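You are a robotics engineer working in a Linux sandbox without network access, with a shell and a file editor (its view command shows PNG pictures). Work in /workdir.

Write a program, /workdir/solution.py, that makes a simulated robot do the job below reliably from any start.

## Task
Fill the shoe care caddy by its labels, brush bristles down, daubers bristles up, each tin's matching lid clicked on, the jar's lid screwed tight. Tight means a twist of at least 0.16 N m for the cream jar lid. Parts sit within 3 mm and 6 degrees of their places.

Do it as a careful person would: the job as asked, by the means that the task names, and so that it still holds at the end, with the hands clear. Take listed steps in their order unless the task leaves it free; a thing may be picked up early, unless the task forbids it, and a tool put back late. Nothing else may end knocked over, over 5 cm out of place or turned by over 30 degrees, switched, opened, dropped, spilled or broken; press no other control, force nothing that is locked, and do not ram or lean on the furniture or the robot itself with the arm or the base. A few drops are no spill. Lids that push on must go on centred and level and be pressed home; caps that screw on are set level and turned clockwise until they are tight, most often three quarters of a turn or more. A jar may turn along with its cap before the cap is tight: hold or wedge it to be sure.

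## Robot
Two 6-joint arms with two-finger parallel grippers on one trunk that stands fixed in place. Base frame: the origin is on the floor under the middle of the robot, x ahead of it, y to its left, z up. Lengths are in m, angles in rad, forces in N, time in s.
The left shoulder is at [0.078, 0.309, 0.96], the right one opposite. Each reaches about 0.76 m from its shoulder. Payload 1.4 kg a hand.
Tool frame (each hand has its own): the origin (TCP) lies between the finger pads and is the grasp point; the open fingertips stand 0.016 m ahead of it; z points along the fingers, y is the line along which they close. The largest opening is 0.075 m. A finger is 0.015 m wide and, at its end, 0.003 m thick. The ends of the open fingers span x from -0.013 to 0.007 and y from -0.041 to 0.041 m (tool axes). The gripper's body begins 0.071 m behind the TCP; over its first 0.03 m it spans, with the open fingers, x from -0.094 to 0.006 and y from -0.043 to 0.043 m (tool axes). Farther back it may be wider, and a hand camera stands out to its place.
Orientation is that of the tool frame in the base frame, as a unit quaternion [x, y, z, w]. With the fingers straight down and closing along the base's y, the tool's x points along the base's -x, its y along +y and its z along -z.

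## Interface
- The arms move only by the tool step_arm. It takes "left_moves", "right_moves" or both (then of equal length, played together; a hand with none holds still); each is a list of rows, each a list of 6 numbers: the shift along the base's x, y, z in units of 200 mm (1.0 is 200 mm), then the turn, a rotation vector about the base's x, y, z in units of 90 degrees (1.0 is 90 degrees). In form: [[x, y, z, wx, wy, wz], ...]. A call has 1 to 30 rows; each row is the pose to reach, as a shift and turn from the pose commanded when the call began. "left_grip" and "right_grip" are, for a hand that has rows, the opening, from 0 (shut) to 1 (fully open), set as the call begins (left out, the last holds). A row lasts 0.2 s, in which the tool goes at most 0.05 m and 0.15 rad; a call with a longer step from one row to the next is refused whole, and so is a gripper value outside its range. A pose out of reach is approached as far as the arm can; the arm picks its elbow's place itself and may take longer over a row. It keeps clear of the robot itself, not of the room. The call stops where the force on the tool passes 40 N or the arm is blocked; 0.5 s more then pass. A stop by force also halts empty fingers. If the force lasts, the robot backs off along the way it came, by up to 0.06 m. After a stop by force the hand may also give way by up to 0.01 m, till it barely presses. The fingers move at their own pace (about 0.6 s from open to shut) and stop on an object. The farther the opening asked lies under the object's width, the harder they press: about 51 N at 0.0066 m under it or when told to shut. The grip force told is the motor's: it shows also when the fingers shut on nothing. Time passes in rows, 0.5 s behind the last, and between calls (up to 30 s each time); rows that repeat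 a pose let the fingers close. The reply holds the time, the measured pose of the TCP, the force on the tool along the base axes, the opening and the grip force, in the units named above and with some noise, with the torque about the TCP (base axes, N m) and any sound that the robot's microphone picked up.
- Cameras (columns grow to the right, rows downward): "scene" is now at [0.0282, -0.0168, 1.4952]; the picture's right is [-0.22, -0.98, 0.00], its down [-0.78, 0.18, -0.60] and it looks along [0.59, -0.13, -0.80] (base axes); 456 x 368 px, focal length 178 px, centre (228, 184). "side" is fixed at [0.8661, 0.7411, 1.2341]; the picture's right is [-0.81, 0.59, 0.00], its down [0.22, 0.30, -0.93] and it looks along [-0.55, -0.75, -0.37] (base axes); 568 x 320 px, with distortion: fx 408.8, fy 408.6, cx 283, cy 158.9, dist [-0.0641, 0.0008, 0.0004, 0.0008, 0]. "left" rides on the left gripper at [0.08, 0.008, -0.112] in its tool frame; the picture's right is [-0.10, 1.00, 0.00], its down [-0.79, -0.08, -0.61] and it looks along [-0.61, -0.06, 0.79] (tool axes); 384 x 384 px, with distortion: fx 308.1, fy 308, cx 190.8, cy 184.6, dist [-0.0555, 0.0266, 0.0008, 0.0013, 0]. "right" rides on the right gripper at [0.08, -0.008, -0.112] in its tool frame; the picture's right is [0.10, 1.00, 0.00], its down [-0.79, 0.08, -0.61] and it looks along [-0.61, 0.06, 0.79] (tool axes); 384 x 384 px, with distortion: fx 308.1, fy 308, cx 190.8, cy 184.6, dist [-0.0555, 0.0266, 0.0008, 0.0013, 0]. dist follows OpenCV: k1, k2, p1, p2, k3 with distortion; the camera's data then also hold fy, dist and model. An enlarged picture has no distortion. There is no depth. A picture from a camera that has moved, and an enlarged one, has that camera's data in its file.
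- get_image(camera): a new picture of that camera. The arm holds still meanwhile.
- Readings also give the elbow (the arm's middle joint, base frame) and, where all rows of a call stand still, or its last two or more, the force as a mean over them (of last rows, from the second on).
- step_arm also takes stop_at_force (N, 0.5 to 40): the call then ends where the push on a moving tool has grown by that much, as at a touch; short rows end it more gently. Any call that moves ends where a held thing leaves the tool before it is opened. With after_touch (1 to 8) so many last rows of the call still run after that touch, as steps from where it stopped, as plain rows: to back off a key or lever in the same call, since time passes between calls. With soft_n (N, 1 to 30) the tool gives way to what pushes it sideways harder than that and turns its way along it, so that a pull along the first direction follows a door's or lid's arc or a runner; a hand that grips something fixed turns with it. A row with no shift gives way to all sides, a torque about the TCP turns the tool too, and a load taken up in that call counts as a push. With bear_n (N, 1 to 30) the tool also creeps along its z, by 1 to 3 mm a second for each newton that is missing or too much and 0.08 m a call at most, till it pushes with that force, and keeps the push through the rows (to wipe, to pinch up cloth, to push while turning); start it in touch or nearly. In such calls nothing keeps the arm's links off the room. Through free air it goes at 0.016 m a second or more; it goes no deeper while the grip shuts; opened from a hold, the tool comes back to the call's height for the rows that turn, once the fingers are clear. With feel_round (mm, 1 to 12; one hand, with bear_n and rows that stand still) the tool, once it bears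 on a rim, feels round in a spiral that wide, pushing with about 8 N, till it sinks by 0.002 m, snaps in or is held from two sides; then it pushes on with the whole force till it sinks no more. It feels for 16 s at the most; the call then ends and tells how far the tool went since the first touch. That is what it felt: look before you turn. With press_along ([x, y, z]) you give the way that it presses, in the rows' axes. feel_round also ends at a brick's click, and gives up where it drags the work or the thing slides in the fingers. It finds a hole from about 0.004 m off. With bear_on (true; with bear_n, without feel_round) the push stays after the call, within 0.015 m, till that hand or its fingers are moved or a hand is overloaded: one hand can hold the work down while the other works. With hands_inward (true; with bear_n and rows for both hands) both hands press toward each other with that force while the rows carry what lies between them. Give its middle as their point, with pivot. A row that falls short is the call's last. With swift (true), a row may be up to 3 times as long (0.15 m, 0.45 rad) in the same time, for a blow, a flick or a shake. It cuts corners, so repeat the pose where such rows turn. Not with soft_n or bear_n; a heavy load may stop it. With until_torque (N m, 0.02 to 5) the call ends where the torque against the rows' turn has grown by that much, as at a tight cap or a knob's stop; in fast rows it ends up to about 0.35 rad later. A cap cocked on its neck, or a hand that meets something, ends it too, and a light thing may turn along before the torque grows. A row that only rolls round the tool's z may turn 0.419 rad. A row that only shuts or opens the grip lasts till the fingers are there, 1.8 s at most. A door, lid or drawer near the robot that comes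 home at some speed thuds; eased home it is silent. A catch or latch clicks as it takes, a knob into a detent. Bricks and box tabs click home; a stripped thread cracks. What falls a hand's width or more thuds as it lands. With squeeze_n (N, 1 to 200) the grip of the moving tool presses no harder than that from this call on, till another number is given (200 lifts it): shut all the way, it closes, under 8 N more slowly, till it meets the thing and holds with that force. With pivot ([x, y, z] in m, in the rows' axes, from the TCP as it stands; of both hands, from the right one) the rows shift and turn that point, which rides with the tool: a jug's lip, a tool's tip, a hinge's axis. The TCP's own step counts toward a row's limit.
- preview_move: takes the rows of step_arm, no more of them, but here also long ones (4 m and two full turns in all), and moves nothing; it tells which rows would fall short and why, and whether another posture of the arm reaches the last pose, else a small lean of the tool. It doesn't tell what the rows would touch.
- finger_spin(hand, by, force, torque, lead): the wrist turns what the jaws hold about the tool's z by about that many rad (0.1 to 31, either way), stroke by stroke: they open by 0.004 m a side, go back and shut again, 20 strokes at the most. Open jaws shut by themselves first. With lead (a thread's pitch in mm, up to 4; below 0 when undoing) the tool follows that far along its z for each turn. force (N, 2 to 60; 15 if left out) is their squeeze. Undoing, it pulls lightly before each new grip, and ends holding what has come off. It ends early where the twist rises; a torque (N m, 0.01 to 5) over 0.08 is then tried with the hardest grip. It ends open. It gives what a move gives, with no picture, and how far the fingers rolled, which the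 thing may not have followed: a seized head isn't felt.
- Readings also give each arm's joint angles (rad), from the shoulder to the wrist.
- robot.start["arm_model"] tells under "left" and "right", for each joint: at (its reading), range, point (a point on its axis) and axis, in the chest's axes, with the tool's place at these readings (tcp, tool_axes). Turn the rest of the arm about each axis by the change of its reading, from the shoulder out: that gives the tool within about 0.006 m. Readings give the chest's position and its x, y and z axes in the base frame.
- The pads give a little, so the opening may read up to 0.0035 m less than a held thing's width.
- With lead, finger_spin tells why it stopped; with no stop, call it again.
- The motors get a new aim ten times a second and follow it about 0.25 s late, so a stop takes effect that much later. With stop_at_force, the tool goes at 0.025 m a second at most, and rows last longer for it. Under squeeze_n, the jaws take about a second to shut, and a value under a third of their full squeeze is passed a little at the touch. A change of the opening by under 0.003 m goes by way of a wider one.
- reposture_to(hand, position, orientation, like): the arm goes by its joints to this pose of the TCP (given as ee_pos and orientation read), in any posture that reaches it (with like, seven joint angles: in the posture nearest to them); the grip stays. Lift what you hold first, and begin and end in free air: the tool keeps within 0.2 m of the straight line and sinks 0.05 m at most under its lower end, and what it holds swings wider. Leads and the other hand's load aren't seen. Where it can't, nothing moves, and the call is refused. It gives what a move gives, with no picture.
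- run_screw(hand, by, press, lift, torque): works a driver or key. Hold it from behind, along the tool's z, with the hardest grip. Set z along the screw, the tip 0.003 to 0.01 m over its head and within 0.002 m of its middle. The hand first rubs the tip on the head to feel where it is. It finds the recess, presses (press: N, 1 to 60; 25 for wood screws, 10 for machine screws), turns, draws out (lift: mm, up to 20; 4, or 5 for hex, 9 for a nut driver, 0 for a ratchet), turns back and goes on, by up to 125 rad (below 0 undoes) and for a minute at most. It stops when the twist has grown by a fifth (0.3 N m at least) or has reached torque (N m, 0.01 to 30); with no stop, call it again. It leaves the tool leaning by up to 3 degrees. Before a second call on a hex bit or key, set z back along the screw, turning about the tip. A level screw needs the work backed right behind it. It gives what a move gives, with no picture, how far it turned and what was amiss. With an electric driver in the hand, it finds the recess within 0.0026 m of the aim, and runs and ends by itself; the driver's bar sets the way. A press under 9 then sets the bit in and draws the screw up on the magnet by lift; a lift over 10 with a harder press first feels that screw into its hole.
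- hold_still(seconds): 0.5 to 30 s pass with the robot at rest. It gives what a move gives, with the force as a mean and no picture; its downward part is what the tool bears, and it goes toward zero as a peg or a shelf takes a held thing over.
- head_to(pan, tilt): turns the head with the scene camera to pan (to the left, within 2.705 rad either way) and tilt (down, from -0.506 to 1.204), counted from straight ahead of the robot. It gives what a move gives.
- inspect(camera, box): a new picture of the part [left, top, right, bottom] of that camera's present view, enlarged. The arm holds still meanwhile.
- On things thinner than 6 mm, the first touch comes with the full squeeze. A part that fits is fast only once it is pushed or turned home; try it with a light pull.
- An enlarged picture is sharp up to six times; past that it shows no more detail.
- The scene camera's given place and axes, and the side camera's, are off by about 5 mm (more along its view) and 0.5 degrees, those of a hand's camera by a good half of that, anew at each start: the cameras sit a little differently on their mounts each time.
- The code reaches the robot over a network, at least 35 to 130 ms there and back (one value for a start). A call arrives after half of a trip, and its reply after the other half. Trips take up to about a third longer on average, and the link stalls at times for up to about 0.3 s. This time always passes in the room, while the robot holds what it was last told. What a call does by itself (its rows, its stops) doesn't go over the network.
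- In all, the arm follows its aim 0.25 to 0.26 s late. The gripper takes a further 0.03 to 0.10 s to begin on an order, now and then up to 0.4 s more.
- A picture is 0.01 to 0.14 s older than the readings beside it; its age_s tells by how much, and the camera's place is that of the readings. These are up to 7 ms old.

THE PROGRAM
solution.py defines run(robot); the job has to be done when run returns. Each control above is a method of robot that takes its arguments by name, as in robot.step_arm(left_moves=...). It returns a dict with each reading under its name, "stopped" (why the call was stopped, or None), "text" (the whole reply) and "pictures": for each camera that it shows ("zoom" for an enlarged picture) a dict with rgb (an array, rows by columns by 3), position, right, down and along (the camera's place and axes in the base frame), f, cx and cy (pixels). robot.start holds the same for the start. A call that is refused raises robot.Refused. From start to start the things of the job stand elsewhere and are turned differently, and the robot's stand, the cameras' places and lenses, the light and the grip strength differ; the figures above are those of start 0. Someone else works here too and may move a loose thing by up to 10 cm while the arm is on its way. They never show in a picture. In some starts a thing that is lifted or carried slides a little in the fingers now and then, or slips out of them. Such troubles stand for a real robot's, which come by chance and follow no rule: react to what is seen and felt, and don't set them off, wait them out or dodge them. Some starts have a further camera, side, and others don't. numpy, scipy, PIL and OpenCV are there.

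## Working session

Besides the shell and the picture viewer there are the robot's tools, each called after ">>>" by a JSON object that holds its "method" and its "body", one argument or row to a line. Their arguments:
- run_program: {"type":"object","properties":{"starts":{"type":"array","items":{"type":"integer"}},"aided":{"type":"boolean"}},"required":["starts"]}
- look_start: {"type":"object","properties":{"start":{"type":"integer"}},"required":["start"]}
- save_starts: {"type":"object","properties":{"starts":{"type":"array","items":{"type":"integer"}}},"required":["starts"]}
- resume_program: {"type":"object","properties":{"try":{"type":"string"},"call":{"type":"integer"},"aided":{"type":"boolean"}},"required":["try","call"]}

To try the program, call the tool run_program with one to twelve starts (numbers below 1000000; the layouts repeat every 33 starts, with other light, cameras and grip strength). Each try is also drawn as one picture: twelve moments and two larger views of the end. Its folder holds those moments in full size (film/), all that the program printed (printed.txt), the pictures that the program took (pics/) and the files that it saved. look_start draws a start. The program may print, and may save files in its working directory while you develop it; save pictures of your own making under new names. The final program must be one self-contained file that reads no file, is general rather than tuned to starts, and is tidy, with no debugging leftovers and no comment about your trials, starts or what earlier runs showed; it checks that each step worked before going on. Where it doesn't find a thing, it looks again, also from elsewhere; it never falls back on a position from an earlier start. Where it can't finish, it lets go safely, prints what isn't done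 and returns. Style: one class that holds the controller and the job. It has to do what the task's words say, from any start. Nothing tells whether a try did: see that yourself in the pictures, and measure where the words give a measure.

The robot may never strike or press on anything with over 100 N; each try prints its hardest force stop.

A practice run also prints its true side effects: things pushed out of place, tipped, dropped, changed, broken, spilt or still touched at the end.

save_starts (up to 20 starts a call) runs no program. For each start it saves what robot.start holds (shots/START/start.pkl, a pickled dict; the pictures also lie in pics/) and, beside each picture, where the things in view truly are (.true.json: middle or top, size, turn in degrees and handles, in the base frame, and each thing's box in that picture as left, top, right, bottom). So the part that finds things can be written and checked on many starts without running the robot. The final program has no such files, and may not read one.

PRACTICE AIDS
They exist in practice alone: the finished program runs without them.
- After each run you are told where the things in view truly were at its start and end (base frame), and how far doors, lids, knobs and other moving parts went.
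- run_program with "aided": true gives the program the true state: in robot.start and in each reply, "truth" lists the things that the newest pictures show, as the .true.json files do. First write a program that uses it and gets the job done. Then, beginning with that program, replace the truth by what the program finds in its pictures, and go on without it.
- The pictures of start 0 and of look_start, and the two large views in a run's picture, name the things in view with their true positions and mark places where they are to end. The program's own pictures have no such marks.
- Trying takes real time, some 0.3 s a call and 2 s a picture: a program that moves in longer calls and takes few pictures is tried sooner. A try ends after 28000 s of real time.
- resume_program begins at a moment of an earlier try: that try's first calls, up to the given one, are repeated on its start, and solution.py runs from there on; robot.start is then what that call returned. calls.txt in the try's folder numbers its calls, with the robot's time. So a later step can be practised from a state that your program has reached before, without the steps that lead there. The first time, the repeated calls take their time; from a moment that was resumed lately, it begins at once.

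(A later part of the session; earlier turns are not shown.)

```bash
cd /workdir && cat src/e_arm.py
```

```text
    # ------------------------------------------------------------ the arms

    def new_arm(self, name, side):
        start = self.robot.start
        stand = pose((0.06, 0.3 * side, 0.96))
        lens = start['pictures'][name]
        right, along = np.array([-0.0975 * side, 0.9952, 0]), np.array([-0.609, -0.0597 * side, 0.791])
        q = np.delete(start[f'{name}_joint angles'], 2)
        return Record(name=name, side=side, stand=stand, q=q, aim=stand @ links(side, q)[-1],
                      lead=np.tile(FRICTION_LEAD, (2, 1)), kick=np.tile(KICK_THRESHOLD, (2, 1)), sag=SAG.copy(),
                      slack=np.zeros(6),
                      error=ERROR_MEAN.copy(), covariance=np.diag(ERROR_SPREAD ** 2), seen_at=q,
                      lens=lens, mount=frame((0.08, 0.0078 * side, -0.1116), right, np.cross(along, right), along),
                      gain=np.ones(3), opening=start[f'{name}_grip_width'], force=np.zeros(3), moment=np.zeros(3),
                      held=None, hold=None)

    def call(self, control, **arguments):
        """Uses one of the robot's controls and takes in the readings that come back."""
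        self.reply = reply = getattr(self.robot, control)(**arguments)
        for arm in self.arms:
            if f'{arm.name}_ee_pos' in reply:
                q = self.read_motors(arm, reply)
                arm.slack = self.slack_at(arm, q)
                arm.q, arm.opening = q, reply[f'{arm.name}_grip_width']
                arm.force, arm.moment = (np.array(reply[f'{arm.name}_{key}']) for key in ('wrist_force', 'moment'))
        return reply

    @staticmethod
    def read_motors(arm, reply):
        """Motor angles, refined beyond their rounding by the finer reading of the tool's pose."""
        q = np.delete(reply[f'{arm.name}_joint angles'], 2)
        read = pose(reply[f'{arm.name}_ee_pos'], Rotation.from_quat(reply[f'{arm.name}_orientation']).as_rotvec())
        rounding = np.repeat([0.1 * MM, 0.11 * DEG], 3)
        miss = gap(arm.stand @ links(arm.side, q)[-1], read) / rounding
        J = jacobian(arm.side, q, np.eye(4)).T / rounding
        return q + np.linalg.solve(J @ J.T + np.eye(6) / (0.1 * DEG) ** 2, J @ miss)

    @staticmethod
    def slack_at(arm, q):
        """On which side of its play each gear will lie once the motor has gone to q."""
        return np.clip(arm.slack - (q - arm.q) / PLAY, -1, 1)

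    def links_at(self, arm, q, error=None):
        """Where the arm's links truly are at motor angles q."""
        e = arm.error if error is None else error
        angles = q + e[..., :6] + e[..., 6:12] * (q - JOINT_MIDDLE) + e[..., 12:18] * self.slack_at(arm, q)
        stand = self.base @ arm.stand @ pose(e[..., 18:21], e[..., 21:24])
        chain = [stand @ link for link in links(arm.side, angles)]
        chain[-1] = moved(chain[-1], e[..., 24:] * self.nearness(arm, q)[..., None])
        return chain

    @staticmethod
    def nearness(arm, q):
        return np.exp(-norm(q - arm.seen_at) / 0.4)

    def tool_at(self, arm, q=None):
        return self.links_at(arm, arm.q if q is None else q)[-1]

    def motors_for(self, arm, tool):
        """Motor angles that truly bring the tool to these poses; NaN where out of reach."""
        e = arm.error
        stand = inv(self.base @ arm.stand @ pose(e[18:21], e[21:24]))
        rest = np.zeros(6)
        for _ in range(2):
            angles = joints(arm.side, stand @ moved(tool, -rest))
            q = (angles - e[:6] + e[6:12] * JOINT_MIDDLE) / (1 + e[6:12])
            way = q - (arm.q + e[12:18] * arm.slack)
            q = np.where(abs(way) < 0.02 * DEG, arm.q, q + e[12:18] * np.sign(way))
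            rest = e[24:] * np.nan_to_num(self.nearness(arm, q))[..., None]
        return q

    def run_rows(self, aims, **options):
        """Leads each arm's motors through its list of aims, in rows that the robot accepts."""
        count = max(len(q) for _, q in aims)
        poses = []
        for arm, q in aims:
            q = np.clip(np.array(q) - arm.sag, JOINT_LOW - 0.035, JOINT_HIGH + 0.035)
            poses.append([arm.aim, *arm.stand @ links(arm.side, q[np.minimum(np.arange(count), len(q) - 1)])[-1]])
        poses = np.array(poses)
        steps = gap(poses[:, :-1], poses[:, 1:])
        cuts = np.maximum(norm(steps[..., :3]) / 0.046, norm(steps[..., 3:]) / 0.14).max(0).astype(int) + 1
        poses = [np.array([moved(T[k], step[k] * (i + 1) / n) for k, n in enumerate(cuts) for i in range(n)])
                 for T, step in zip(poses, steps)]
        for first in range(0, cuts.sum(), 30):
            rows = {}
            for (arm, _), T in zip(aims, poses):
                chunk = T[first:first + 30]
                rows[f'{arm.name}_moves'] = (gap(arm.aim, chunk) / np.repeat([0.2, np.pi / 2], 3)).tolist()
                arm.aim = chunk[-1]
            reply = self.call('step_arm', **rows, **options)
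            if reply['stopped'] or any('out of reach' in key for key in reply):
                for arm, _ in aims:
                    arm.aim = arm.stand @ links(arm.side, arm.q)[-1]
                return False
        return True

    def glide(self, arm, path, rest=2, free=True, **options):
        """Follows a path of motor angles, each aim ahead by the joint's friction; learns that in free moves."""
        path, start = np.array(path), arm.q
        steps = np.diff(np.vstack([start, path]), axis=0)
        heading = np.sign(steps) * (abs(steps).sum(0) > 0.03 * DEG)
        aims = path + heading * np.where(heading > 0, arm.lead[1], arm.lead[0]) * burden(path)
        done = self.run_rows([(arm, [*aims, *[aims[-1]] * rest, path[-1]])], **options)
        if done and free and rest:
            for j in np.nonzero(abs(steps[-3:].sum(0)) > 0.4 * DEG)[0]:
                way = int(heading[-1, j] > 0)
                short = heading[-1, j] * (path[-1, j] - arm.q[j]) / burden(arm.q)[j]
                arm.lead[way, j] = np.clip(arm.lead[way, j] + 0.3 * short, 0.3 * FRICTION_LEAD[j], 2 * FRICTION_LEAD[j])
        return done

    def kick(self, arm, step):
        """Moves the motors by small steps, with a kick too brief for them to stick and slip."""
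        start, way, each = arm.q, (step > 0).astype(int), np.arange(6)
        size = arm.kick[way, each] * burden(start) + abs(step) / KICK_SHARE / (1 + abs(step) / (3 * DEG))
        self.run_rows([(arm, [start + np.sign(step) * size, start + step])])
        gone = arm.q - start
        short = np.clip((abs(step) - np.sign(step) * gone) / KICK_SHARE, -0.7 * DEG, 0.7 * DEG)
        short += 0.1 * DEG * (abs(gone) < 0.04 * DEG) * (step != 0)
        arm.kick[way, each] = np.clip(arm.kick[way, each] + 0.3 * short / burden(start), 0.5 * KICK_THRESHOLD,
                                      1.6 * KICK_THRESHOLD)
        slipped = gone * (step == 0) * (abs(gone) > 0.12 * DEG)
        arm.sag = np.clip(arm.sag + 0.8 * slipped - 0.12 * np.sign(step) * short, -FRICTION_LEAD, 1.5 * FRICTION_LEAD)

    def straight(self, arm, goal, pace=0.012):
        """Motor angles along a straight line to the tool pose, as far as the arm can follow it."""
        start = self.tool_at(arm)
        step = gap(start, goal)
        count = int(max(norm(step[:3]) / pace, norm(step[3:]) / (5 * pace))) + 1
        path = self.motors_for(arm, moved(start, step * np.arange(1, count + 1)[:, None] / count))
        reached = np.logical_and.accumulate(joint_room(path) > -0.03)
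        return path[reached] if reached[0] else arm.q[None]

    def settle(self, arm, goal, tolerance, hold=pose(NIP), along=Z, tries=10):
        """Brings a frame on the tool to a nearby pose in free air; tells the miss in units of the tolerance.

        The tolerance (mm, degrees) is sideways of the direction along, in height, in tilt and in yaw.
        """
        side, height, tilt, yaw = tolerance
        weights = np.eye(6)
        weights[:2, 2] = -along[:2] / along[2]
        weights /= np.array([side * MM, side * MM, height * MM, tilt * DEG, tilt * DEG, yaw * DEG])[:, None]
        axes = np.kron(np.eye(2), self.base[:3, :3])
        for attempt in range(tries + 1):
            miss = weights @ gap(self.tool_at(arm) @ hold, goal)
            worst = max(norm(miss[:2]), abs(miss[2]), norm(miss[3:5]) / 1.3, abs(miss[5]))
            if worst < 1 or attempt == tries:
                return worst
            J = weights @ axes @ jacobian(arm.side, arm.q, hold)
            levers, chosen = norm(J.T), J * JOINT_CHOICES[:, None]
            steps = np.linalg.solve(chosen.swapaxes(1, 2) @ chosen + np.diag((0.1 * levers) ** 2 + 1e-3),
                                    (miss @ chosen)[..., None])[..., 0]
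            scatter = (KICK_SCATTER * JOINT_CHOICES + 0.1 * abs(steps)) * levers
            step = steps[np.argmin(norm(miss - steps @ J.T) ** 2 + (0.3 + 0.1 * attempt) * norm(scatter) ** 2)]
            if abs(step).max() > 1.3 * DEG:
                self.glide(arm, self.straight(arm, goal @ inv(hold)))
            else:
                self.kick(arm, step + (step != 0) * arm.error[12:18] * (np.sign(step) + arm.slack))

    def grip(self, arm, opening, rows=3, **options):
        self.call('step_arm', **{f'{arm.name}_moves': [[0] * 6] * rows,
                                 f'{arm.name}_grip': float(np.clip(opening / FULL_OPENING, 0, 1))}, **options)

    def parked(self, arm):
        """Motor angles with the hand beside the robot, out of the head camera's view of the table."""
        return joints(arm.side, pose((0.11, 0.23 * arm.side, 0.04), 1.1 * arm.side * Z) @ FINGERS_DOWN)

    # ------------------------------------------------------------ the hand cameras

    def gripper_mask(self, arm, view):
        """Marks the pixels that the fingers (1) and the gripper's body (2) cover."""
        seen_from_tool = Record(**{**vars(view), 'camera': arm.mount})
        finger = np.array(FINGER_OUTLINE + [(-66, 0, -70), (7, 0, -70), (7, 25, -70)]) * MM + arm.opening / 2 * Y
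        body = np.array([(8, y, z) for y in (-80, 80) for z in (-54, -100)]) * MM
        mask = np.zeros(view.image.shape[:2], np.uint8)
        for value, corners in ((1, finger), (1, finger * (1, -1, 1)), (2, body)):
            pixels = np.clip(self.project(seen_from_tool, corners), -4000, 4000).round().astype(np.int32)
            cv2.fillConvexPoly(mask, cv2.convexHull(pixels), value)
        return cv2.dilate(mask, np.ones((5, 5))).astype(np.float32)

    def hand_view(self, arm, around=None):
        """A picture through the hand camera, whole or enlarged round some points."""
        plain = self.view_of(arm.lens, self.tool_at(arm) @ arm.mount)
        pixels = np.array([(0, 0), plain.image.shape[1::-1]]) if around is None else self.project(plain, around)
        picture = self.zoom(arm.name, arm.lens, pixels, most=3.0)
        view = self.view_of(picture, self.tool_at(arm) @ arm.mount)
        view.hand = Record(mask=self.gripper_mask(arm, view), tool=self.tool_at(arm), opening=arm.opening)
        self.balance(view, arm.gain)
        arm.gain = view.gain
        return view

    def fit_mount(self, arm, views):
        """Finds the hand camera's true place on the gripper from the outlines of the fingers."""
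        sides = []
        for side in (-1, 1):
            corners = (np.array(FINGER_OUTLINE) + arm.opening / MM / 2 * Y) * (1, side, 1)
            sides += [contour(corners[:3], ('black', 'any'), False, 2.5, side * X),
                      contour(corners[2:], ('black', 'any'), False, 2.5, -Y)]
            sides[-1].outward = np.cross(sides[-1].tangents, Y)
            sides[-2].outward = np.tile(side * Y, (len(sides[-2].points), 1))
        edges = joined(sides)
        views = [Record(**{**vars(view), 'camera': arm.mount}) for view in views]
        fit = self.align(views, lambda _, motion: carried(motion, edges), arm.mount,
                         np.diag([2 * MM, 2 * MM, 4 * MM] + [0.3 * DEG] * 3))
        if fit.support > 0.2:
            arm.mount = inv(fit.motion) @ arm.mount
        return fit

    def calibrate(self, arm, view):
        """Learns the arm's errors from where its camera sees the caddy and the board."""
        fade = np.r_[np.ones(24), [self.nearness(arm, arm.q)] * 6]
        arm.error, arm.seen_at = arm.error * fade, arm.q
        arm.covariance = arm.covariance * np.outer(fade, fade) + np.diag((1 - fade ** 2) * ERROR_SPREAD ** 2)

        def linearised(error):
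            tools = self.links_at(arm, arm.q, error + np.vstack([np.zeros(30), 1e-5 * np.eye(30)]))[-1]
            J = gap(tools[0], tools[1:]).T / 1e-5
            noise = np.diag(np.repeat([0.15 * MM, 0.05 * DEG], 3) ** 2)
            return tools[0], J, J @ arm.covariance @ J.T + noise

        tool, J, covariance = linearised(arm.error)
        view.camera, view.hand.tool = tool @ arm.mount, tool
        axes, spread = pose(tool[:3, 3]), np.linalg.cholesky(covariance)
        if np.trace(covariance[:3, :3]) < (7 * MM) ** 2:
            fit = self.fit_landmarks(view, axes, spread)
        else:
            tries = axes @ pose(*np.split(self.random.normal(size=(30000, 6)) @ spread.T, 2, 1)) @ inv(axes)
            near = np.diag([3 * MM, 3 * MM, 8 * MM] + [1.5 * DEG] * 3)
            fit = max((self.fit_landmarks(view, axes, near, guess)
                       for guess in tries[np.argsort(-self.label_contrast(view, tries))[:6]]),
                      key=lambda fit: fit.support * fit.count)
        if fit.support < 0.3 or fit.count < 15:
            return fit
        seen, error = inv(fit.motion) @ tool, arm.error
        for _ in range(3):
            tool, J, covariance = linearised(error)
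            gain = arm.covariance @ J.T @ np.linalg.inv(covariance)
            error = arm.error + gain @ (gap(tool, seen) + J @ (error - arm.error))
        arm.error = error
        arm.covariance = arm.covariance - gain @ (covariance - fit.covariance) @ gain.T
        view.camera, view.hand.tool = seen @ arm.mount, seen
        return fit
```

```bash
cd /workdir && cat src/f_plan.py src/g_job.py
```

```text
    # ------------------------------------------------------------ planning

    def clearance(self, arm, q, opening, without=(), load=None):
        """The least room round the arm at each row of motor angles; load is (shape, pose in the tool)."""
        _, elbow, wrist, _, tool = self.links_at(arm, q)
        spread = np.broadcast_to(opening, len(q))[:, None, None] / 2 * Y
        fingers = FINGER_BALLS[:, :3] + spread
        groups = [(tool, fingers, FINGER_BALLS), (tool, fingers * (1, -1, 1), FINGER_BALLS),
                  (tool, BODY_BALLS[:, :3], BODY_BALLS), (wrist, WRIST_BALLS[:, :3], WRIST_BALLS),
                  (elbow, FOREARM_BALLS[:, :3], FOREARM_BALLS)]
        if load:
            skin = apply(load[1], load[0].hull[::len(load[0].hull) // 60 + 1])
            groups.append((tool, skin, np.zeros((len(skin), 4))))
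        centres = np.concatenate([apply(T, points) for T, points, _ in groups], 1)
        radii = np.concatenate([balls[:, 3] for _, _, balls in groups])
        low, high = (centres - radii[:, None]).min(1) - 0.02, (centres + radii[:, None]).max(1) + 0.02
        room = np.minimum((box_distance(apply(inv(self.base), centres), TRUNK) - radii).min(1), 0.02)
        for box in np.vstack([GROUND, KEEP_OUT]):
            near = (room > -0.004) & (low < box[1::2]).all(1) & (high > box[::2]).all(1)
            room[near] = np.minimum(room[near], (box_distance(centres[near], [box]) - radii).min(1))
        for shape, T in self.solids(*without):
            hull = apply(T, shape.hull)
            near = (room > -0.004) & (low < hull.max(0)).all(1) & (high > hull.min(0)).all(1)
            room[near] = np.minimum(room[near], (shape_distance(shape, T, centres[near]) - radii).min(1))
        return room

    @staticmethod
    def backed(tool, shape, T):
        """Tool poses drawn back from a grasp, within the fingers' plane, till the tips clear the solid."""
        closing = tool[..., :3, 1]
        way = unit(Z - closing[..., 2:] * closing - tool[..., :3, 2])
        top = (apply(T, shape.hull[::3]) * way[..., None, :]).sum(-1).max(-1)
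        nip = (apply(tool, NIP[None])[..., 0, :] * way).sum(-1)
        return pose(way * np.clip(top - nip + 0.016, 0.035, 0.06)[..., None]) @ tool

    def grasp_costs(self, arm, part, poses, gape, lift):
        """What each grasp costs at each station, given as a row of equal poses; and the best pose for it."""
        tools = poses[:, :, None] @ part.grasps.tools
        costs = np.full(tools.shape[:3], np.inf)
        index = np.nonzero((tools[..., 2, 2] < 0.1) & (abs(tools[..., 2, 1]) < 0.45))
        q = self.motors_for(arm, tools[index])
        index, q = tuple(i[joint_room(q) > 0] for i in index), q[joint_room(q) > 0]
        opening = np.minimum(part.grasps.widths[index[2]] + gape, FULL_OPENING)
        room, spare = np.full(len(q), 0.02), joint_room(q)
        for stage in (tools[index], self.backed(tools[index], part.shape, poses[index[:2]]), raised(tools[index], lift)):
            alive = np.nonzero((room > 0) & (spare > 0))[0]
            there = self.motors_for(arm, stage[alive])
            spare[alive] = np.minimum(spare[alive], joint_room(there))
            reached = joint_room(there) > 0
            alive = alive[reached]
            room[alive] = np.minimum(room[alive], self.clearance(arm, there[reached], opening[alive], (part, part.on)))
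        tool = tools[index]
        cost = (0.5 * (1 + tool[:, 2, 2]) + 1.5 * tool[:, 2, 1] ** 2 + 0.04 * q[:, 5] ** 2
                + 0.3 * (q[:, 4] - np.pi / 2) ** 2 + 0.8 * np.exp(-np.maximum(room, 0) / 0.0015)
                + 0.8 * np.exp(-np.maximum(spare, 0) / 0.07))
        costs[index] = np.where((room > 0) & (spare > 0), cost, np.inf)
        return costs.min(1), costs.argmin(1)

    def seat_of(self, part):
        """Where the part belongs: in its slot, or on the part that it closes."""
        return part.seat if part.on is None else part.on.pose @ pose((part.on.shape.height - part.depth) * Z)

    def rest_stations(self, part, upright_only):
        """Free places on the board where the part can be put down for a new grasp."""
        shape = part.shape
        if part.kind == 'dauber':
            poses = np.array([pose((x * MM, y * MM, 0)) for x, y in STANDS])
        else:
            spots = [(-127, y) for y in range(-240, 241, 60)] + [(-60, 270), (-60, -230), (-100, 320), (-100, -310)]
            upright, lying, _ = resting_turns(shape)
            turns = upright[::2] if upright_only else np.concatenate([upright[::2], lying[::2]])
            poses = (pose(np.pad(spots, ((0, 0), (0, 1))) * MM)[:, None] @ turns).reshape(-1, 4, 4)
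            poses = raised(poses, -apply(poses, shape.hull)[..., 2].min(1))
        hull = apply(poses, shape.hull)
        free = np.ones(len(poses), bool) if part.kind == 'dauber' else box_distance(hull, FIXTURES).min(1) > 3 * MM
        for other, T in self.solids(part):
            free &= shape_distance(other, T, hull).min(1) > 0.012
        return poses[free]

    def plan(self, part):
        """The first move of the cheapest way to bring the part home: arm, grasp, and poses to take and leave it."""
        same = symmetries(part.shape)
        lift = 0.03 if part.kind == 'dauber' else 0.015
        starts, seats = (part.pose @ same)[None], (self.seat_of(part) @ same)[None]
        takes = [self.grasp_costs(arm, part, starts, 0.018, lift) for arm in self.arms]
        homes = [self.grasp_costs(arm, part, seats, 0.010, part.depth + 0.016) for arm in self.arms]
        take = np.array([cost[0] for cost, _ in takes]) + part.grasps.costs
        home = np.array([cost[0] for cost, _ in homes])
        a, g = np.unravel_index(np.argmin(take + home), take.shape)
        best = Record(cost=take[a, g] + home[a, g], arm=self.arms[a], grasp=g, start=starts[0, takes[a][1][0, g]],
                      goal=seats[0, homes[a][1][0, g]], home=True)
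        upright = slope(part.pose) < 45 * DEG
        for upright_only in (True, False):
            if best.cost < (2.2 if upright_only else np.inf) or not np.isfinite(take).any():
                break
            stations = self.rest_stations(part, upright_only)[:, None] @ same
            if not len(stations):
                continue
            drops, tipping = stations, np.zeros(1)
            if not upright and part.kind != 'dauber':
                tipping = np.array([0, -12, 12]) * DEG
            again = np.array([self.grasp_costs(arm, part, stations, 0.018, lift)[0] for arm in self.arms])
            again += part.grasps.costs
            drop, choice = np.full(again.shape, np.inf), np.zeros(again.shape + (4, 4))
            for tip in tipping:
                if tip:
                    drops = stations @ spin(Y, tip)
                    drops = raised(drops, -apply(drops, part.shape.hull)[..., 2].min(-1))
                for a, arm in enumerate(self.arms):
                    cost, k = self.grasp_costs(arm, part, drops, 0.014, lift)
                    better = cost + 3 * abs(tip) < drop[a]
                    drop[a][better] = cost[better] + 3 * abs(tip)
                    choice[a][better] = drops[np.arange(len(drops))[:, None], k][better]
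            onward = home
            for _ in range(3):
                via = drop + (again + onward[:, None]).min((0, 2))[:, None] + 1.0
                onward = np.minimum(home, via.min(1))
            a, s, g = np.unravel_index(np.argmin(take[:, None] + via), via.shape)
            if take[a, g] + via[a, s, g] < best.cost:
                best = Record(cost=take[a, g] + via[a, s, g], arm=self.arms[a], grasp=g,
                              start=starts[0, takes[a][1][0, g]], goal=choice[a, s, g], home=False)
        return best if np.isfinite(best.cost) else None

    def lifted(self, arm, q, height):
        """Motor angles with the tool at least this high, drawn in or out as far as the arm's reach asks."""
        tool = self.tool_at(arm, q)
        rise = height - tool[2, 3]
        if rise < 0.004:
            return q
        outward = unit((tool[:3, 3] - (self.base @ arm.stand)[:3, 3]) * (1, 1, 0))
        shifts = rise * (Z + np.array([0, -0.25, 0.25, -0.5, 0.5, -1, 1])[:, None] * outward)
        options = self.motors_for(arm, pose(shifts) @ tool)
        options = options[joint_room(options) > 0]
        return options[0] if len(options) else np.clip(q - [0, rise / 0.4, 0, 0, 0, 0], JOINT_LOW, JOINT_HIGH)

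    def route(self, arm, goal, opening, without=()):
        """A clear path of motor angles to the goal, as low as may be; None if there is none."""
        load = (arm.held.shape, arm.hold) if arm.held else None
        without = (*without, arm.held)
        ways = [[arm.q, goal]]
        for height in (0.06, 0.085, 0.11, 0.14, 0.17, 0.21):
            ways.append([arm.q, self.lifted(arm, arm.q, height), self.lifted(arm, goal, height), goal])
        for way in ways[3:] * 10:
            via = np.clip((way[1] + way[2]) / 2 + self.random.normal(size=6) * 0.25, JOINT_LOW, JOINT_HIGH)
            ways.append([*way[:2], via, *way[2:]])
        best = (-0.003, None)
        for way in ways:
            legs = [np.linspace(a, b, int(max(abs(b - a) / [0.05, 0.05, 0.06, 0.08, 0.08, 0.11])) + 2)[1:]
                    for a, b in zip(way, way[1:]) if a is not b]
            path = np.vstack([arm.q, *legs])
            fine = np.insert(path, np.arange(1, len(path)), (path[1:] + path[:-1]) / 2, axis=0)
            room = self.clearance(arm, fine, opening, without, load)
            gone = np.r_[0, np.cumsum(norm(np.diff(self.tool_at(arm, fine)[:, :3, 3], axis=0)))]
            needed = np.minimum(0.014, np.minimum(room[0] + 0.2 * gone, room[-1] + 0.2 * (gone[-1] - gone)) - MM)
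            spare = (room - needed).min()
            if spare > best[0]:
                best = (spare, legs)
            if spare >= 0:
                break
        return best[1]

    def travel(self, arm, goal, opening=None, without=()):
        """Moves the arm to motor angles by a clear route, after parking the other one."""
        for other in self.arms:
            if other is not arm and norm(other.q - self.parked(other)) > 0.15:
                self.follow(other, self.parked(other))
        return self.follow(arm, goal, opening, without)

    def follow(self, arm, goal, opening=None, without=()):
        if not joint_room(goal) > -0.03:
            return False
        legs = self.route(arm, goal, max(opening or 0, arm.opening), without)
        if legs is None:
            return False
        options = {} if opening is None else {f'{arm.name}_grip': min(opening / FULL_OPENING, 1.0)}
        if len(legs) > 1 and not self.glide(arm, np.vstack([[*leg, leg[-1]] for leg in legs[:-1]]), rest=0, **options):
            return False
        return self.glide(arm, np.linspace(arm.q, goal, len(legs[-1]) + 1)[1:], rest=2, **options)

    # ------------------------------------------------------------ handling

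    def calibrate_arm(self, arm):
        """Shows the caddy to the hand camera from a few sides to learn the arm's errors and the camera's mount."""
        stand = (self.base @ arm.stand)[:3, 3]
        heading = np.arctan2(-stand[1], -stand[0])
        views = []
        for height, pitch, roll in ((0.17, 0, 0), (0.13, -10, 45), (0.13, 10, -45), (0.10, -25, 0)):
            turn = spin(Z, heading + roll * DEG) @ spin(Y, pitch * DEG) @ FINGERS_DOWN
            sight = turn[:3, :3] @ (0.4 * -X + Z)
            tools = np.array([pose(aim - sight * height / -sight[2]) @ turn for aim in np.linspace(
                (-0.03, 0.05 * arm.side, 0), (stand[0], stand[1], 0), 30)])
            options = self.motors_for(arm, tools)
            options = options[joint_room(options) > 0.1]
            options = options[self.clearance(arm, options, FULL_OPENING) > 0.018]
            if len(options) and self.travel(arm, options[0], FULL_OPENING):
                views.append(self.hand_view(arm))
                if len(views) == 1:
                    self.fit_mount(arm, views)
                self.calibrate(arm, views[-1])
        return len(views)

    def look(self, arm):
        """A picture through the hand camera that also refines the arm's calibration."""
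        if arm.held:
            arm.held.pose = self.tool_at(arm) @ arm.hold
        view = self.hand_view(arm)
        self.calibrate(arm, view)
        return view

    def pick(self, move, part):
        """Looks at the part from close by, grasps it and lifts it; tells whether the hand holds it."""
        arm, grasp, width = move.arm, part.grasps.tools[move.grasp], part.grasps.widths[move.grasp]
        opening = min(width + 0.018, FULL_OPENING)
        part.pose = move.start
        above = self.backed(part.pose @ grasp, part.shape, part.pose)
        if not self.travel(arm, self.motors_for(arm, above), opening):
            return False
        view = self.look(arm)
        fit = self.judged(view, part, part.pose, (4, 4, 4, 3, 3, 4), self.solids(part))
        if fit.merit < 0.5:
            return False
        part.pose = fit.pose
        tool = part.pose @ grasp
        self.settle(arm, self.backed(tool, part.shape, part.pose) @ pose(NIP), (3, 8, 4, 4))
        self.glide(arm, self.straight(arm, raised(tool, 2 * MM)))
        if self.settle(arm, tool @ pose(NIP), (1.2, 1.2, 1.5, 1.5)) > 3:
            return False
        self.grip(arm, 0, rows=6, squeeze_n=200)
        if not width - 0.016 < arm.opening < width + 0.004:
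            return False
        arm.held, arm.hold = part, inv(self.tool_at(arm)) @ part.pose
        self.glide(arm, self.straight(arm, raised(self.tool_at(arm), 0.03 if part.kind == 'dauber' else 0.015)), rest=1)
        return True

    def look_at_hold(self, arm, sigma=(3, 1.0, 3, 1.5, 5, 1.5)):
        """Measures how the part lies in the fingers."""
        part = arm.held
        view = self.look(arm)
        tool = view.hand.tool
        fit = self.fit_shape([view], part.shape, tool @ arm.hold, sigma, tool @ pose(NIP), self.solids(part))
        arm.hold = inv(tool) @ fit.pose
        part.pose = fit.pose
        return fit

    def turned_as_held(self, arm, goal):
        """The goal for the held part; a round part keeps its present turn."""
        if not arm.held.shape.round:
            return goal
        turn = (inv(goal) @ self.tool_at(arm) @ arm.hold)[:3, :3]
        return goal @ spin(Z, np.arctan2(turn[1, 0] - turn[0, 1], turn[0, 0] + turn[1, 1]))

    def height_over(self, arm, goal):
        return (self.tool_at(arm) @ arm.hold)[2, 3] - goal[2, 3]

    def lower(self, arm, goal, beyond):
        """Lowers the held part to a little beyond the goal; tells how far above it the part has stopped."""
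        tool = raised(self.turned_as_held(arm, goal), -beyond) @ inv(arm.hold)
        self.glide(arm, self.straight(arm, tool, 0.005), free=False)
        return self.height_over(arm, goal)

    def enter(self, arm, mouth):
        """Lines the held part up by sight over the mouth of a hole and swings it in by the shoulder alone."""
        swing = self.base[:3, :3] @ jacobian(arm.side, arm.q, arm.hold)[:3, 1]
        along = swing / swing[2]
        tolerance = (0.45, 2.8, 1.5, 20 if arm.held.shape.round else 0.025 / arm.held.shape.half[0])
        for _ in range(4):
            hover = pose(4.5 * MM * along) @ self.turned_as_held(arm, mouth)
            self.settle(arm, hover, tolerance, arm.hold, along)
            self.look_at_hold(arm, (1, 0.5, 1, 1, 1.5, 1))
            if self.settle(arm, hover, tolerance, arm.hold, along, tries=0) < 1.6:
                break
        self.settle(arm, hover, tolerance, arm.hold, along)
        stroke = np.eye(6)[1] * (self.height_over(arm, mouth) + 6 * MM) / -swing[2]
        self.glide(arm, arm.q + np.linspace(0, 1, 4)[1:, None] * stroke, free=False)
        return self.height_over(arm, mouth) < -1.5 * MM

    def release(self, arm, gape=0.009):
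        """Takes the load off the arm, opens the fingers and draws them clear of the part."""
        part = arm.held
        self.run_rows([(arm, [arm.q] * 2)])
        self.grip(arm, arm.opening + gape)
        part.pose, arm.held = self.tool_at(arm) @ arm.hold, None
        self.glide(arm, self.straight(arm, self.backed(self.tool_at(arm), part.shape, part.pose), 0.008))

    def put(self, move, part):
        """Carries the held part over its goal, lines it up and sets it down."""
        arm = move.arm
        depth = part.depth if move.home else 0.025 if part.kind == 'dauber' else 0.0
        if not self.travel(arm, self.motors_for(arm, raised(move.goal, depth + 0.016) @ inv(arm.hold))):
            return False
        self.look_at_hold(arm)
        if not depth:
            self.settle(arm, raised(move.goal, 0.006), (2, 3, 1.5, 3), arm.hold)
        elif not any(self.enter(arm, raised(move.goal, depth)) for _ in range(4)):
            return False
        return self.lower(arm, move.goal, 6 * MM) < max(depth / 2, 3 * MM)
```

```bash
cd /workdir && cat dev/debug.py solution.py lg.sh build.py dev/dbg.py dev/show.py dev/t7.py dev/t8.py
```

```text
"""Development wrapper: logs to files, keeps pictures with overlays, checkpoints for resume_program."""
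from dbg import *
import os, traceback
def f6(g): return '[%s | %s]'%(' '.join('%.1f'%(v/MM) for v in g[:3]),' '.join('%.1f'%(v/DEG) for v in g[3:]))
def where(T): return '(%s t%.1f)'%(' '.join('%.1f'%(v/MM) for v in T[:3,3]),slope(T)/DEG)
class Debug(CaddyJob):
    def __init__(self,robot):
        super().__init__(robot); self.n=0; self.nv=0; self.fresh(robot)
    def fresh(self,robot):
        self.robot=robot; self.t0=time.time(); self.start_no=int(os.getcwd().split('start')[-1].split('_')[0]) if 'start' in os.getcwd() else getattr(self,'start_no',0)
        os.makedirs('views',exist_ok=True)
    def log(self,*a):
        with open('log.txt','a') as f: print('%4d %6.1f'%(self.n,self.reply.get('clock',0) or 0),*a,file=f)
    def save(self,name=None):
        d={k:v for k,v in vars(self).items() if k!='robot'}; d['reply']={k:v for k,v in self.reply.items() if k!='pictures'}
        pickle.dump(d,open('state%d.pkl'%self.n,'wb')); self.log('CHECKPOINT',self.n,name or '')
    @classmethod
    def load(cls,robot,run,n):
        J=cls.__new__(cls); vars(J).update(pickle.load(open(glob.glob(f'/workdir/runs/{run}/state{n}.pkl')[0],'rb'))); J.fresh(robot)
        new=all_parts()
        for a in J.arms:
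            if not hasattr(a,'sag'): a.sag=SAG.copy()
            if not hasattr(a,'kick'): a.kick=np.tile(KICK_THRESHOLD,(2,1)); a.lead=np.tile(FRICTION_LEAD,(2,1))
        for p,q in zip(J.parts,new):
            for k,v in vars(q).items():
                if k in ('shape','grasps','seat','depth') or not hasattr(p,k): setattr(p,k,v)
        return J
    def call(self,control,**kw):
        last=self.reply
        r=super().call(control,**kw); self.n+=1
        if 'clock' not in r: r['clock']=last.get('clock')
        odd=[k for k in r if not k.startswith(('left_','right_','chest','head')) and k not in ('clock','stopped','text','pictures','truth','taken') and 'joints allow' not in k and 'of its own' not in k]
        if r.get('stopped') or odd: self.log('  CALL',control,{k:v for k,v in kw.items() if 'moves' not in k},'STOP',r.get('stopped'),{k:r[k] for k in odd})
        if r.get('truth'): self.truth={**getattr(self,'truth',{}),**{t['name']:t for t in (r['truth']['things'] if isinstance(r['truth'],dict) else r['truth'])}}
        return r
    def true_middle(self,p):
        t=getattr(self,'truth',{}).get(NAMES[p.name])
        return None if t is None else (np.array(t['centre'])-caddy_xy(self.start_no),t['tilt'],t['yaw'])
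    def truth_gap(self,p):
        t=self.true_middle(p)
        return '' if t is None or p.pose is None else 'true %s t%s y%s est-true %s'%((t[0]/MM).round(),t[1],t[2],((middle(p.shape,p.pose)-t[0])/MM).round(1))
    def keep(self,view,tag=''):
        self.nv+=1; v=Record(**{**vars(view),'image':view.image.round().astype(np.uint8)})
        pickle.dump(dict(view=v,tag=tag,n=self.n,poses={p.name:p.pose for p in self.parts},truth=getattr(self,'truth',None),held=[a.held and a.held.name for a in self.arms]),open('views/%03d.pkl'%self.nv,'wb'))
        return self.nv
    def calibrate(self,arm,view):
        before=self.tool_at(arm); fit=super().calibrate(arm,view)
        self.log(' cal',arm.name,'v%d'%self.keep(view),'sup %.2f n %d'%(fit.support,fit.count),'jump',f6(gap(before,self.tool_at(arm))),'sd',f6(np.sqrt(np.diag(fit.covariance))))
        return fit
    def settle(self,arm,goal,*a,**k):
        n=self.n; ok=super().settle(arm,goal,*a,**k)
        hold=a[1] if len(a)>1 else pose(NIP)
        if self.n>n or k.get('tries')==0: self.log(' settle %.1f'%ok,'in',self.n-n,'miss',f6(gap(goal,self.tool_at(arm)@hold)))
        return ok
    def follow(self,arm,goal,*a,**k):
        ok=super().follow(arm,goal,*a,**k)
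        self.log(' follow',arm.name,ok,'dq',((arm.q-goal)/DEG).round(1)); return ok
    def judged(self,view,part,T,sigma,others=()):
        fit=super().judged(view,part,T,sigma,others)
        if view.hand: self.log(' judged',part.name,'merit %.2f sup %.2f n %d'%(fit.merit,fit.support,fit.count),f6(gap(T,fit.pose)),where(fit.pose))
        return fit
    def look_at_hold(self,arm,*a,**k):
        h=arm.hold; fit=super().look_at_hold(arm,*a,**k)
        self.log(' hold',arm.held.name,'sup %.2f n %d'%(fit.support,fit.count),'change',f6(gap(h,arm.hold)),where(arm.held.pose),self.truth_gap(arm.held)); return fit
    def grip(self,arm,opening,*a,**k):
        super().grip(arm,opening,*a,**k); self.log(' grip %.1f -> %.1f'%(opening/MM,arm.opening/MM),self.reply[arm.name+'_grip_force'])
    def plan(self,part):
        t=time.time(); m=super().plan(part); self.log('PLAN',part.name,descr(self,part,m),'%.1fs'%(time.time()-t)); return m
    def lower(self,arm,goal,*a,**k):
        h=super().lower(arm,goal,*a,**k); self.log(' lower stopped %.1f above'%(h/MM),where(self.tool_at(arm)@arm.hold),'F',arm.force,arm.moment); return h
    def photos(self,arm,p,tag):
        c=middle(p.shape,p.pose); stand=(self.base@arm.stand)[:3,3]; head=np.arctan2(c[1]-stand[1],c[0]-stand[0])
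        for roll,pitch,d in ((0,-37,.14),(0,0,.12),(80,10,.12),(-80,10,.12),(0,25,.12),(-70,-15,.13)):
            R=spin(Z,head+roll*DEG)@spin(Y,pitch*DEG)@FINGERS_DOWN
            cam=R@arm.mount; sight=unit(cam[:3,2]-.22*cam[:3,1])
            for dd in (d+.06,d+.09,d+.12):
                tool=pose(c-sight*dd-cam[:3,3])@R; q=self.motors_for(arm,tool)
                if joint_room(q)>.03 and self.clearance(arm,q[None],FULL_OPENING)[0]>.012: break
            else: continue
            if not self.travel(arm,q,FULL_OPENING): continue
            self.call('hold_still',seconds=1.0)
            v=self.look(arm); z=self.hand_view(arm,apply(pose(c),np.array([[a,b,e] for a in(-1,1) for b in(-1,1) for e in(-1,1)])*max(p.shape.half.max(),p.shape.height/2)*.9))
            z.camera=v.camera; self.log('photo',tag,self.keep(z,'photo '+tag))
    def kick(self,arm,step):
        q=arm.q; super().kick(arm,step)
        with open('kicks.txt','a') as f: print(self.n,arm.name[0],' '.join('J%d %.2f/%.2f'%(j+1,step[j]/DEG,(arm.q-q)[j]/DEG) for j in range(6) if step[j] or abs(arm.q-q)[j]>.08*DEG),'sag',arm.sag[1:4]/DEG,file=f)
    def enter(self,arm,mouth):
        ok=super().enter(arm,mouth); self.log(' enter',ok,f6(gap(mouth,self.tool_at(arm)@arm.hold)),'F',arm.force); return ok
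    def reseed(self,p):
        self.call('inspect',camera='scene',box=[0,0,456,368]); seed_truth(self,self.start_no,self.truth,[p]); self.log('reseed',p.name,where(p.pose))
    def stow_aided(self,p):
        for k in range(4):
            m=self.plan(p); ok=self.pick(m,p); self.log('pick',ok)
            if not ok: self.reseed(p); continue
            ok=self.put(m,p); self.log('put',ok); self.release(m.arm)
            v=self.look(m.arm); f=self.judged(v,p,p.pose,(2,2,4,2,2,2)); p.pose=f.pose; self.log(self.truth_gap(p))
            if m.home: p.done=True; p.pose=m.goal; break
        self.save(p.name); return m.arm
import sys; sys.path.insert(0,'/workdir/dev')
from debug import *
def run(robot):
    J=Debug.load(robot,'020_start3',313)
    P={p.name:p for p in J.parts}; P['red lid'].pose=J.seat_of(P['red lid'])
    J.photos(J.arms[1],P['red lid'],'red lid on')
    p=P['jar lid']
    for k in range(3):
        m=J.plan(p); ok=J.pick(m,p)
        if not ok: J.reseed(p); continue
        if m.home: break
        J.put(m,p); J.release(m.arm)
    arm=m.arm
    J.travel(arm,J.motors_for(arm,raised(m.goal,.05)@inv(arm.hold)))
    J.look_at_hold(arm)
    v=J.look(arm); f=J.judged(v,p.on,p.on.pose,(1,1,.3,.3,.3,1),J.solids(p.on)); p.on.pose=f.pose; J.log(J.truth_gap(p.on))
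    goal=J.seat_of(p)
    J.enter(arm,raised(goal,p.depth)); J.save()
    for b in (0,8):
        J.lower(arm,goal,b*MM)
    J.look_at_hold(arm); J.log('q',arm.q/DEG)
    J.save()
#!/bin/bash
grep -v -e follow -e ' cal ' runs/$1*/log.txt | sed 's/ sd \[.*//' | cut -c1-175
import glob
s=''.join(open(f).read() for f in sorted(glob.glob('/workdir/src/*.py')))
open('/workdir/dev/job.py','w').write(s)
print(len(s.splitlines()),'lines')
import sys; sys.path.insert(0,'/workdir/dev')
from job import *
import pickle, glob, json, time
from PIL import Image
np.set_printoptions(precision=2,suppress=True,linewidth=170)
def blank():
    J=CaddyJob.__new__(CaddyJob); J.random=np.random.default_rng(0); return J
def campose(p): return frame(p['position'],p['right'],p['down'],p['along'])
def dots(im,uv,sc,col=(0,255,255),r=1.0):
    for u in (uv+.5)*sc-.5:
        if abs(u).max()<5000: cv2.circle(im,(int(u[0]*16),int(u[1]*16)),int(16*r),col,-1,cv2.LINE_AA,4)
def draw(v,P,sc=2,col=(0,255,255)):
    im=cv2.resize(np.clip(v.image,0,255).astype(np.uint8),None,fx=sc,fy=sc,interpolation=cv2.INTER_CUBIC)
    if len(P): dots(im,CaddyJob.project(v,P),sc,col)
    return im
def sheet(ims,cols,out='/workdir/v.png',sc=1):
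    h=max(i.shape[0] for i in ims); w=max(i.shape[1] for i in ims); M=np.zeros((h*((len(ims)+cols-1)//cols),w*min(cols,len(ims)),3),np.uint8)
    for k,i in enumerate(ims): M[k//cols*h:k//cols*h+i.shape[0],k%cols*w:k%cols*w+i.shape[1]]=i
    if sc!=1: M=cv2.resize(M,None,fx=sc,fy=sc,interpolation=cv2.INTER_AREA)
    Image.fromarray(M).save(out)
def mount0(g):
    al=np.array([-.609,-.0597*g,.791]); ri=np.array([-.0975*g,.9952,0]); return frame([.0802,.008*g,-.1116],ri,np.cross(al,ri),al)
def things(s):
    T={}
    for f in glob.glob(f'/workdir/shots/{s%33}/pics/*.true.json'):
        for t in json.load(open(f))['things']: T[t['name']]=t
    return T
NAMES={'black tin':'black wax tin','brown tin':'brown wax tin','red tin':'red wax tin','black lid':'black wax lid','brown lid':'brown wax lid','red lid':'red wax lid','cream jar':'shoe cream jar','jar lid':'cream jar lid','brush':'horsehair brush','suede block':'suede block','black dauber':'black dauber','white dauber':'white dauber'}
CAD={0:(535,-200),10:(385,-50),16:(485,-100),19:(385,-50),28:(385,-50)}
def caddy_xy(s):
    s%=33
    return np.array([*CAD[s],761])/1000 if s in CAD else np.array([*things(s)['shoe care caddy']['centre'][:2],.761])
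def job(s=0):
    return CaddyJob(Record(start=pickle.load(open(f'/workdir/shots/{s%33}/start.pkl','rb'))))
def overlay(J,v,sc=1.5,parts=None):
    P=[np.zeros((0,3))]
    for p in parts or J.parts:
        if p.pose is not None:
            E=outline(p.shape,p.pose,v.camera[:3,3]); P.append(E.points[J.visible(v,E.points,[(p.shape,p.pose)])])
    return draw(v,np.vstack(P),sc)
def seed_truth(J,s,T=None,parts=None):
    T=T or things(s)
    for p in parts or J.parts:
        t=T[NAMES[p.name]]; c=np.array(t['centre'])-caddy_xy(s); sh=p.shape
        if t['tilt']>60:
            R=spin(X,-np.pi/2) if p.kind=='jar' else spin(Z,(t['yaw']+90)*DEG)@spin(Y,np.pi/2)@spin(Z,np.pi/2)
            p.pose=pose(c)@R@pose(-sh.height/2*Z); continue
        P=pose(c,t['yaw']*DEG*Z)@pose(-sh.height/2*Z)
        if t['tilt']>3:
            over=np.maximum(BOARD[0:4:2]-c[:2],c[:2]-BOARD[1:4:2]); k=over.argmax(); way=np.sign(c[k])*(X,Y)[k]
            if over.min()>-.008: way=unit(np.sign(c)*[1,1,0])
            P=pose(c,np.cross(Z,way)*t['tilt']*DEG)@pose(-c)@P
        p.pose=P
def descr(J,p,m):
    if m is None: return 'NONE'
    g=p.grasps.tools[m.grasp]; pitch=np.degrees(np.arctan2(-g[2,0],-g[2,2]))
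    return f"{m.arm.name[0]}{'H' if m.home else 'r'}{m.cost:.1f}@{pitch:.0f}"+('' if m.home else f"({m.goal[0,3]*1000:.0f},{m.goal[1,3]*1000:.0f},t{slope(m.goal)/DEG:.0f})")
"""show.py run v1 v2 ... : hand/scene views with the model drawn as it was known at the NEXT saved view (or same with -s)"""
from dbg import *
a=sys.argv[1:]; run=glob.glob('/workdir/runs/'+a[0]+'*')[0]; raw='-r' in a; same='-s' in a
sc=float(([x[2:] for x in a if x.startswith('-x')]+['1.3'])[0]); J=job(0); ims=[]
for k in [int(x) for x in a[1:] if x[0]!='-']:
    d=pickle.load(open(f'{run}/views/{k:03d}.pkl','rb')); v=d['view']; v.image=v.image.astype(np.float32)
    for p in J.parts: p.pose=d['poses'][p.name]
    if raw: im=draw(v,[],sc)
    else:
        im=overlay(J,v,sc); P=LANDMARKS.points[J.visible(v,LANDMARKS.points,J.solids())]; dots(im,J.project(v,P),sc,(255,0,255),.8)
    cv2.putText(im,f"{k} {d['tag']}",(3,14),0,.5,(255,255,0),1); ims.append(im)
sheet(ims,3 if ims[0].shape[1]<700 else 1)
from dbg import *
S=[int(a) for a in sys.argv[1:]] or range(33)
for s in S:
    J=job(s); J.base=pose(-caddy_xy(s)); seed_truth(J,s); t0=time.time(); line=''
    for a in J.arms: a.q=J.parked(a)
    todo=list(J.parts)
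    for rnd in range(2):
      for p in list(todo):
        if p.on is not None and not p.on.done: continue
        L=[]
        for k in range(4):
            m=J.plan(p); L.append(descr(J,p,m))
            if m is None: break
            p.pose=m.goal
            if not m.home and 5*DEG<slope(p.pose)<20*DEG: p.pose=pose(p.pose[:3,3]*[1,1,0],np.arctan2(p.pose[1,1],p.pose[0,1])*Z-np.pi/2*Z)
            if m.home: p.done=True; todo.remove(p); break
        if len(L)>1 or m is None or m.cost>2: line+=f" {p.name}:"+'>'.join(L)+';'
    print(s,'%.0fs'%(time.time()-t0),line,'LEFT' if todo else '',[p.name for p in todo] or '',flush=True)
from dbg import *
s=int(sys.argv[1]); J=job(s); J.base=pose(-caddy_xy(s)); seed_truth(J,s)
for a in J.arms: a.q=J.parked(a)
for p in J.parts:
    if p.name not in sys.argv[2:]: continue
    same=symmetries(p.shape)
    for lab,poses,gape,lift in (('take',(p.pose@same)[None],.018,.015),('home',(J.seat_of(p)@same)[None],.01,p.depth+.016)):
      for arm in J.arms:
        c,k=J.grasp_costs(arm,p,poses,gape,lift)
        tools=poses[0][:,None]@p.grasps.tools
        ok=(tools[...,2,2]<.1)&(abs(tools[...,2,1])<.45)
        q=J.motors_for(arm,tools); reach=(joint_room(q)>0)&ok
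        pit=np.degrees(np.arctan2(-p.grasps.tools[:,2,0],-p.grasps.tools[:,2,2])).round()
        print(p.name,lab,arm.name,'reach',sorted(set(pit[reach.any(0)])),'feasible',sorted(set(pit[np.isfinite(c[0])])))
        if reach.any() and not np.isfinite(c).any():
            i=np.nonzero(reach); op=np.minimum(p.grasps.widths[i[1]]+gape,FULL_OPENING)
            print('  room',(J.clearance(arm,q[i],op,(p,p.on))*1000).round())
```

```bash
cd /workdir && cut -c1-420 runs/021*/log.txt | grep -v ' cal ' | head -70; cat runs/021*/printed.txt | tail -5
```

```text
 314  492.5  follow right True dq [ 0.1  0.2  0.1 -0.2  0.1  0.1]
 317  494.1 photo red lid on 58
 318  497.8  follow right True dq [-0.  -0.2 -0.2  0.3 -0.2  0. ]
 321  499.4 photo red lid on 60
 323  507.4  follow right True dq [ 0.1  0.2  0.2 -0.4  0.   0.1]
 326  509.0 photo red lid on 62
 327  511.8  follow right True dq [-0.2  0.  -0.4  0.1 -0.1 -0.1]
 330  513.4 photo red lid on 64
 330  513.4 PLAN jar lid rH0.7@50 0.1s
 332  521.8  follow right True dq [-0.   0.3  0.2  0.1  0.1 -0.3]
 333  521.8  judged jar lid merit 1.20 sup 0.64 n 66 [0.8 0.1 1.5 | 0.6 -5.5 1.7] (-143.2 418.8 -3.1 t17.4)
 334  523.5  settle 0.6 in 1 miss [-0.6 1.0 4.6 | 0.6 -0.2 0.1]
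 338  528.5   CALL step_arm {} STOP None {'right hand out of reach, approached as far as the arm can': "row 1 (row 1: the arm would meet the robot's body; short by 0.008 m and 0.017 rad)"}
 345  536.9  settle 4.9 in 10 miss [-1.4 -2.7 -5.9 | -0.9 0.7 0.3]
 346  536.9 reseed jar lid (-143.3 419.3 -4.7 t17.0)
 346  536.9 PLAN jar lid rH0.8@50 0.1s
 347  538.9  follow right True dq [ 0.   1.7  0.5  0.5  0.1 -0.5]
 348  538.9  judged jar lid merit 1.37 sup 0.68 n 66 [-1.8 0.0 0.6 | -4.0 5.5 -2.1] (-145.2 419.3 -4.0 t17.4)
 354  547.1   CALL step_arm {} STOP None {'right hand out of reach, approached as far as the arm can': "row 1 (row 1: the arm would meet the robot's body; short by 0.006 m and 0.0 rad)"}
 355  548.0   CALL step_arm {} STOP None {'right hand out of reach, approached as far as the arm can': "row 1 (row 1: the arm would meet the robot's body; short by 0.029 m and 0.087 rad)"}
 356  548.7   CALL step_arm {} STOP None {'right hand out of reach, approached as far as the arm can': "row 1 (row 1: the arm would meet the robot's body; short by 0.034 m and 0.105 rad)"}
 357  549.5   CALL step_arm {} STOP None {'right hand out of reach, approached as far as the arm can': "row 1 (row 1: the arm would meet the robot's body; short by 0.034 m and 0.105 rad)"}
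 358  550.3   CALL step_arm {} STOP None {'right hand out of reach, approached as far as the arm can': "row 1 (row 1: the arm would meet the robot's body; short by 0.034 m and 0.105 rad)"}
 358  550.3  settle 5.1 in 10 miss [-4.4 -7.4 -40.7 | -2.8 0.6 1.7]
 359  551.1   CALL step_arm {} STOP None {'right hand out of reach, approached as far as the arm can': "row 1 (row 1: the arm would meet the robot's body; short by 0.035 m and 0.105 rad)"}
 360  551.9   CALL step_arm {} STOP None {'right hand out of reach, approached as far as the arm can': "row 1 (row 1: the arm would meet the robot's body; short by 0.034 m and 0.105 rad)"}
 361  552.7   CALL step_arm {} STOP None {'right hand out of reach, approached as far as the arm can': "row 1 (row 1: the arm would meet the robot's body; short by 0.034 m and 0.105 rad)"}
 362  553.5   CALL step_arm {} STOP None {'right hand out of reach, approached as far as the arm can': "row 1 (row 1: the arm would meet the robot's body; short by 0.036 m and 0.105 rad)"}
 363  554.3   CALL step_arm {} STOP None {'right hand out of reach, approached as far as the arm can': "row 1 (row 1: the arm would meet the robot's body; short by 0.035 m and 0.105 rad)"}
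 364  555.0   CALL step_arm {} STOP None {'right hand out of reach, approached as far as the arm can': "row 1 (row 1: the arm would meet the robot's body; short by 0.033 m and 0.105 rad)"}
 365  555.8   CALL step_arm {} STOP None {'right hand out of reach, approached as far as the arm can': "row 1 (row 1: the arm would meet the robot's body; short by 0.037 m and 0.105 rad)"}
 366  556.6   CALL step_arm {} STOP None {'right hand out of reach, approached as far as the arm can': "row 1 (row 1: the arm would meet the robot's body; short by 0.035 m and 0.105 rad)"}
 367  557.4   CALL step_arm {} STOP None {'right hand out of reach, approached as far as the arm can': "row 1 (row 1: the arm would meet the robot's body; short by 0.034 m and 0.105 rad)"}
 368  558.2   CALL step_arm {} STOP None {'right hand out of reach, approached as far as the arm can': "row 1 (row 1: the arm would meet the robot's body; short by 0.036 m and 0.105 rad)"}
 369  559.0   CALL step_arm {} STOP None {'right hand out of reach, approached as far as the arm can': "row 1 (row 1: the arm would meet the robot's body; short by 0.035 m and 0.105 rad)"}
 369  559.0  settle 12.9 in 10 miss [1.2 -15.4 -7.0 | -2.8 0.7 1.7]
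 370  559.0 reseed jar lid (-143.3 419.3 -4.7 t17.0)
 370  559.0 PLAN jar lid rH0.8@50 0.1s
 371  559.9   CALL step_arm {'right_grip': np.float64(0.851063829787234)} STOP None {'right hand out of reach, approached as far as the arm can': "row 1 (row 1: the arm would meet the robot's body; short by 0.018 m and 0.035 rad)"}
 371  559.9  follow right False dq [ -1.   19.5 -31.5  20.5  -3.2   0.8]
 372  559.9 reseed jar lid (-143.3 419.3 -4.7 t17.0)
 375  570.4  follow right True dq [-7.   2.3  5.7 -6.6 -4.8 -3.6]
                    ~~~~~~~~~~~~~~~~~~~~^^^^^^^^^^^^
  File "/workdir/dev/job.py", line 1276, in look_at_hold
    fit = self.fit_shape([view], part.shape, tool @ arm.hold, sigma, tool @ pose(NIP), self.solids(part))
                                 ^^^^^^^^^^
AttributeError: 'NoneType' object has no attribute 'shape'
```

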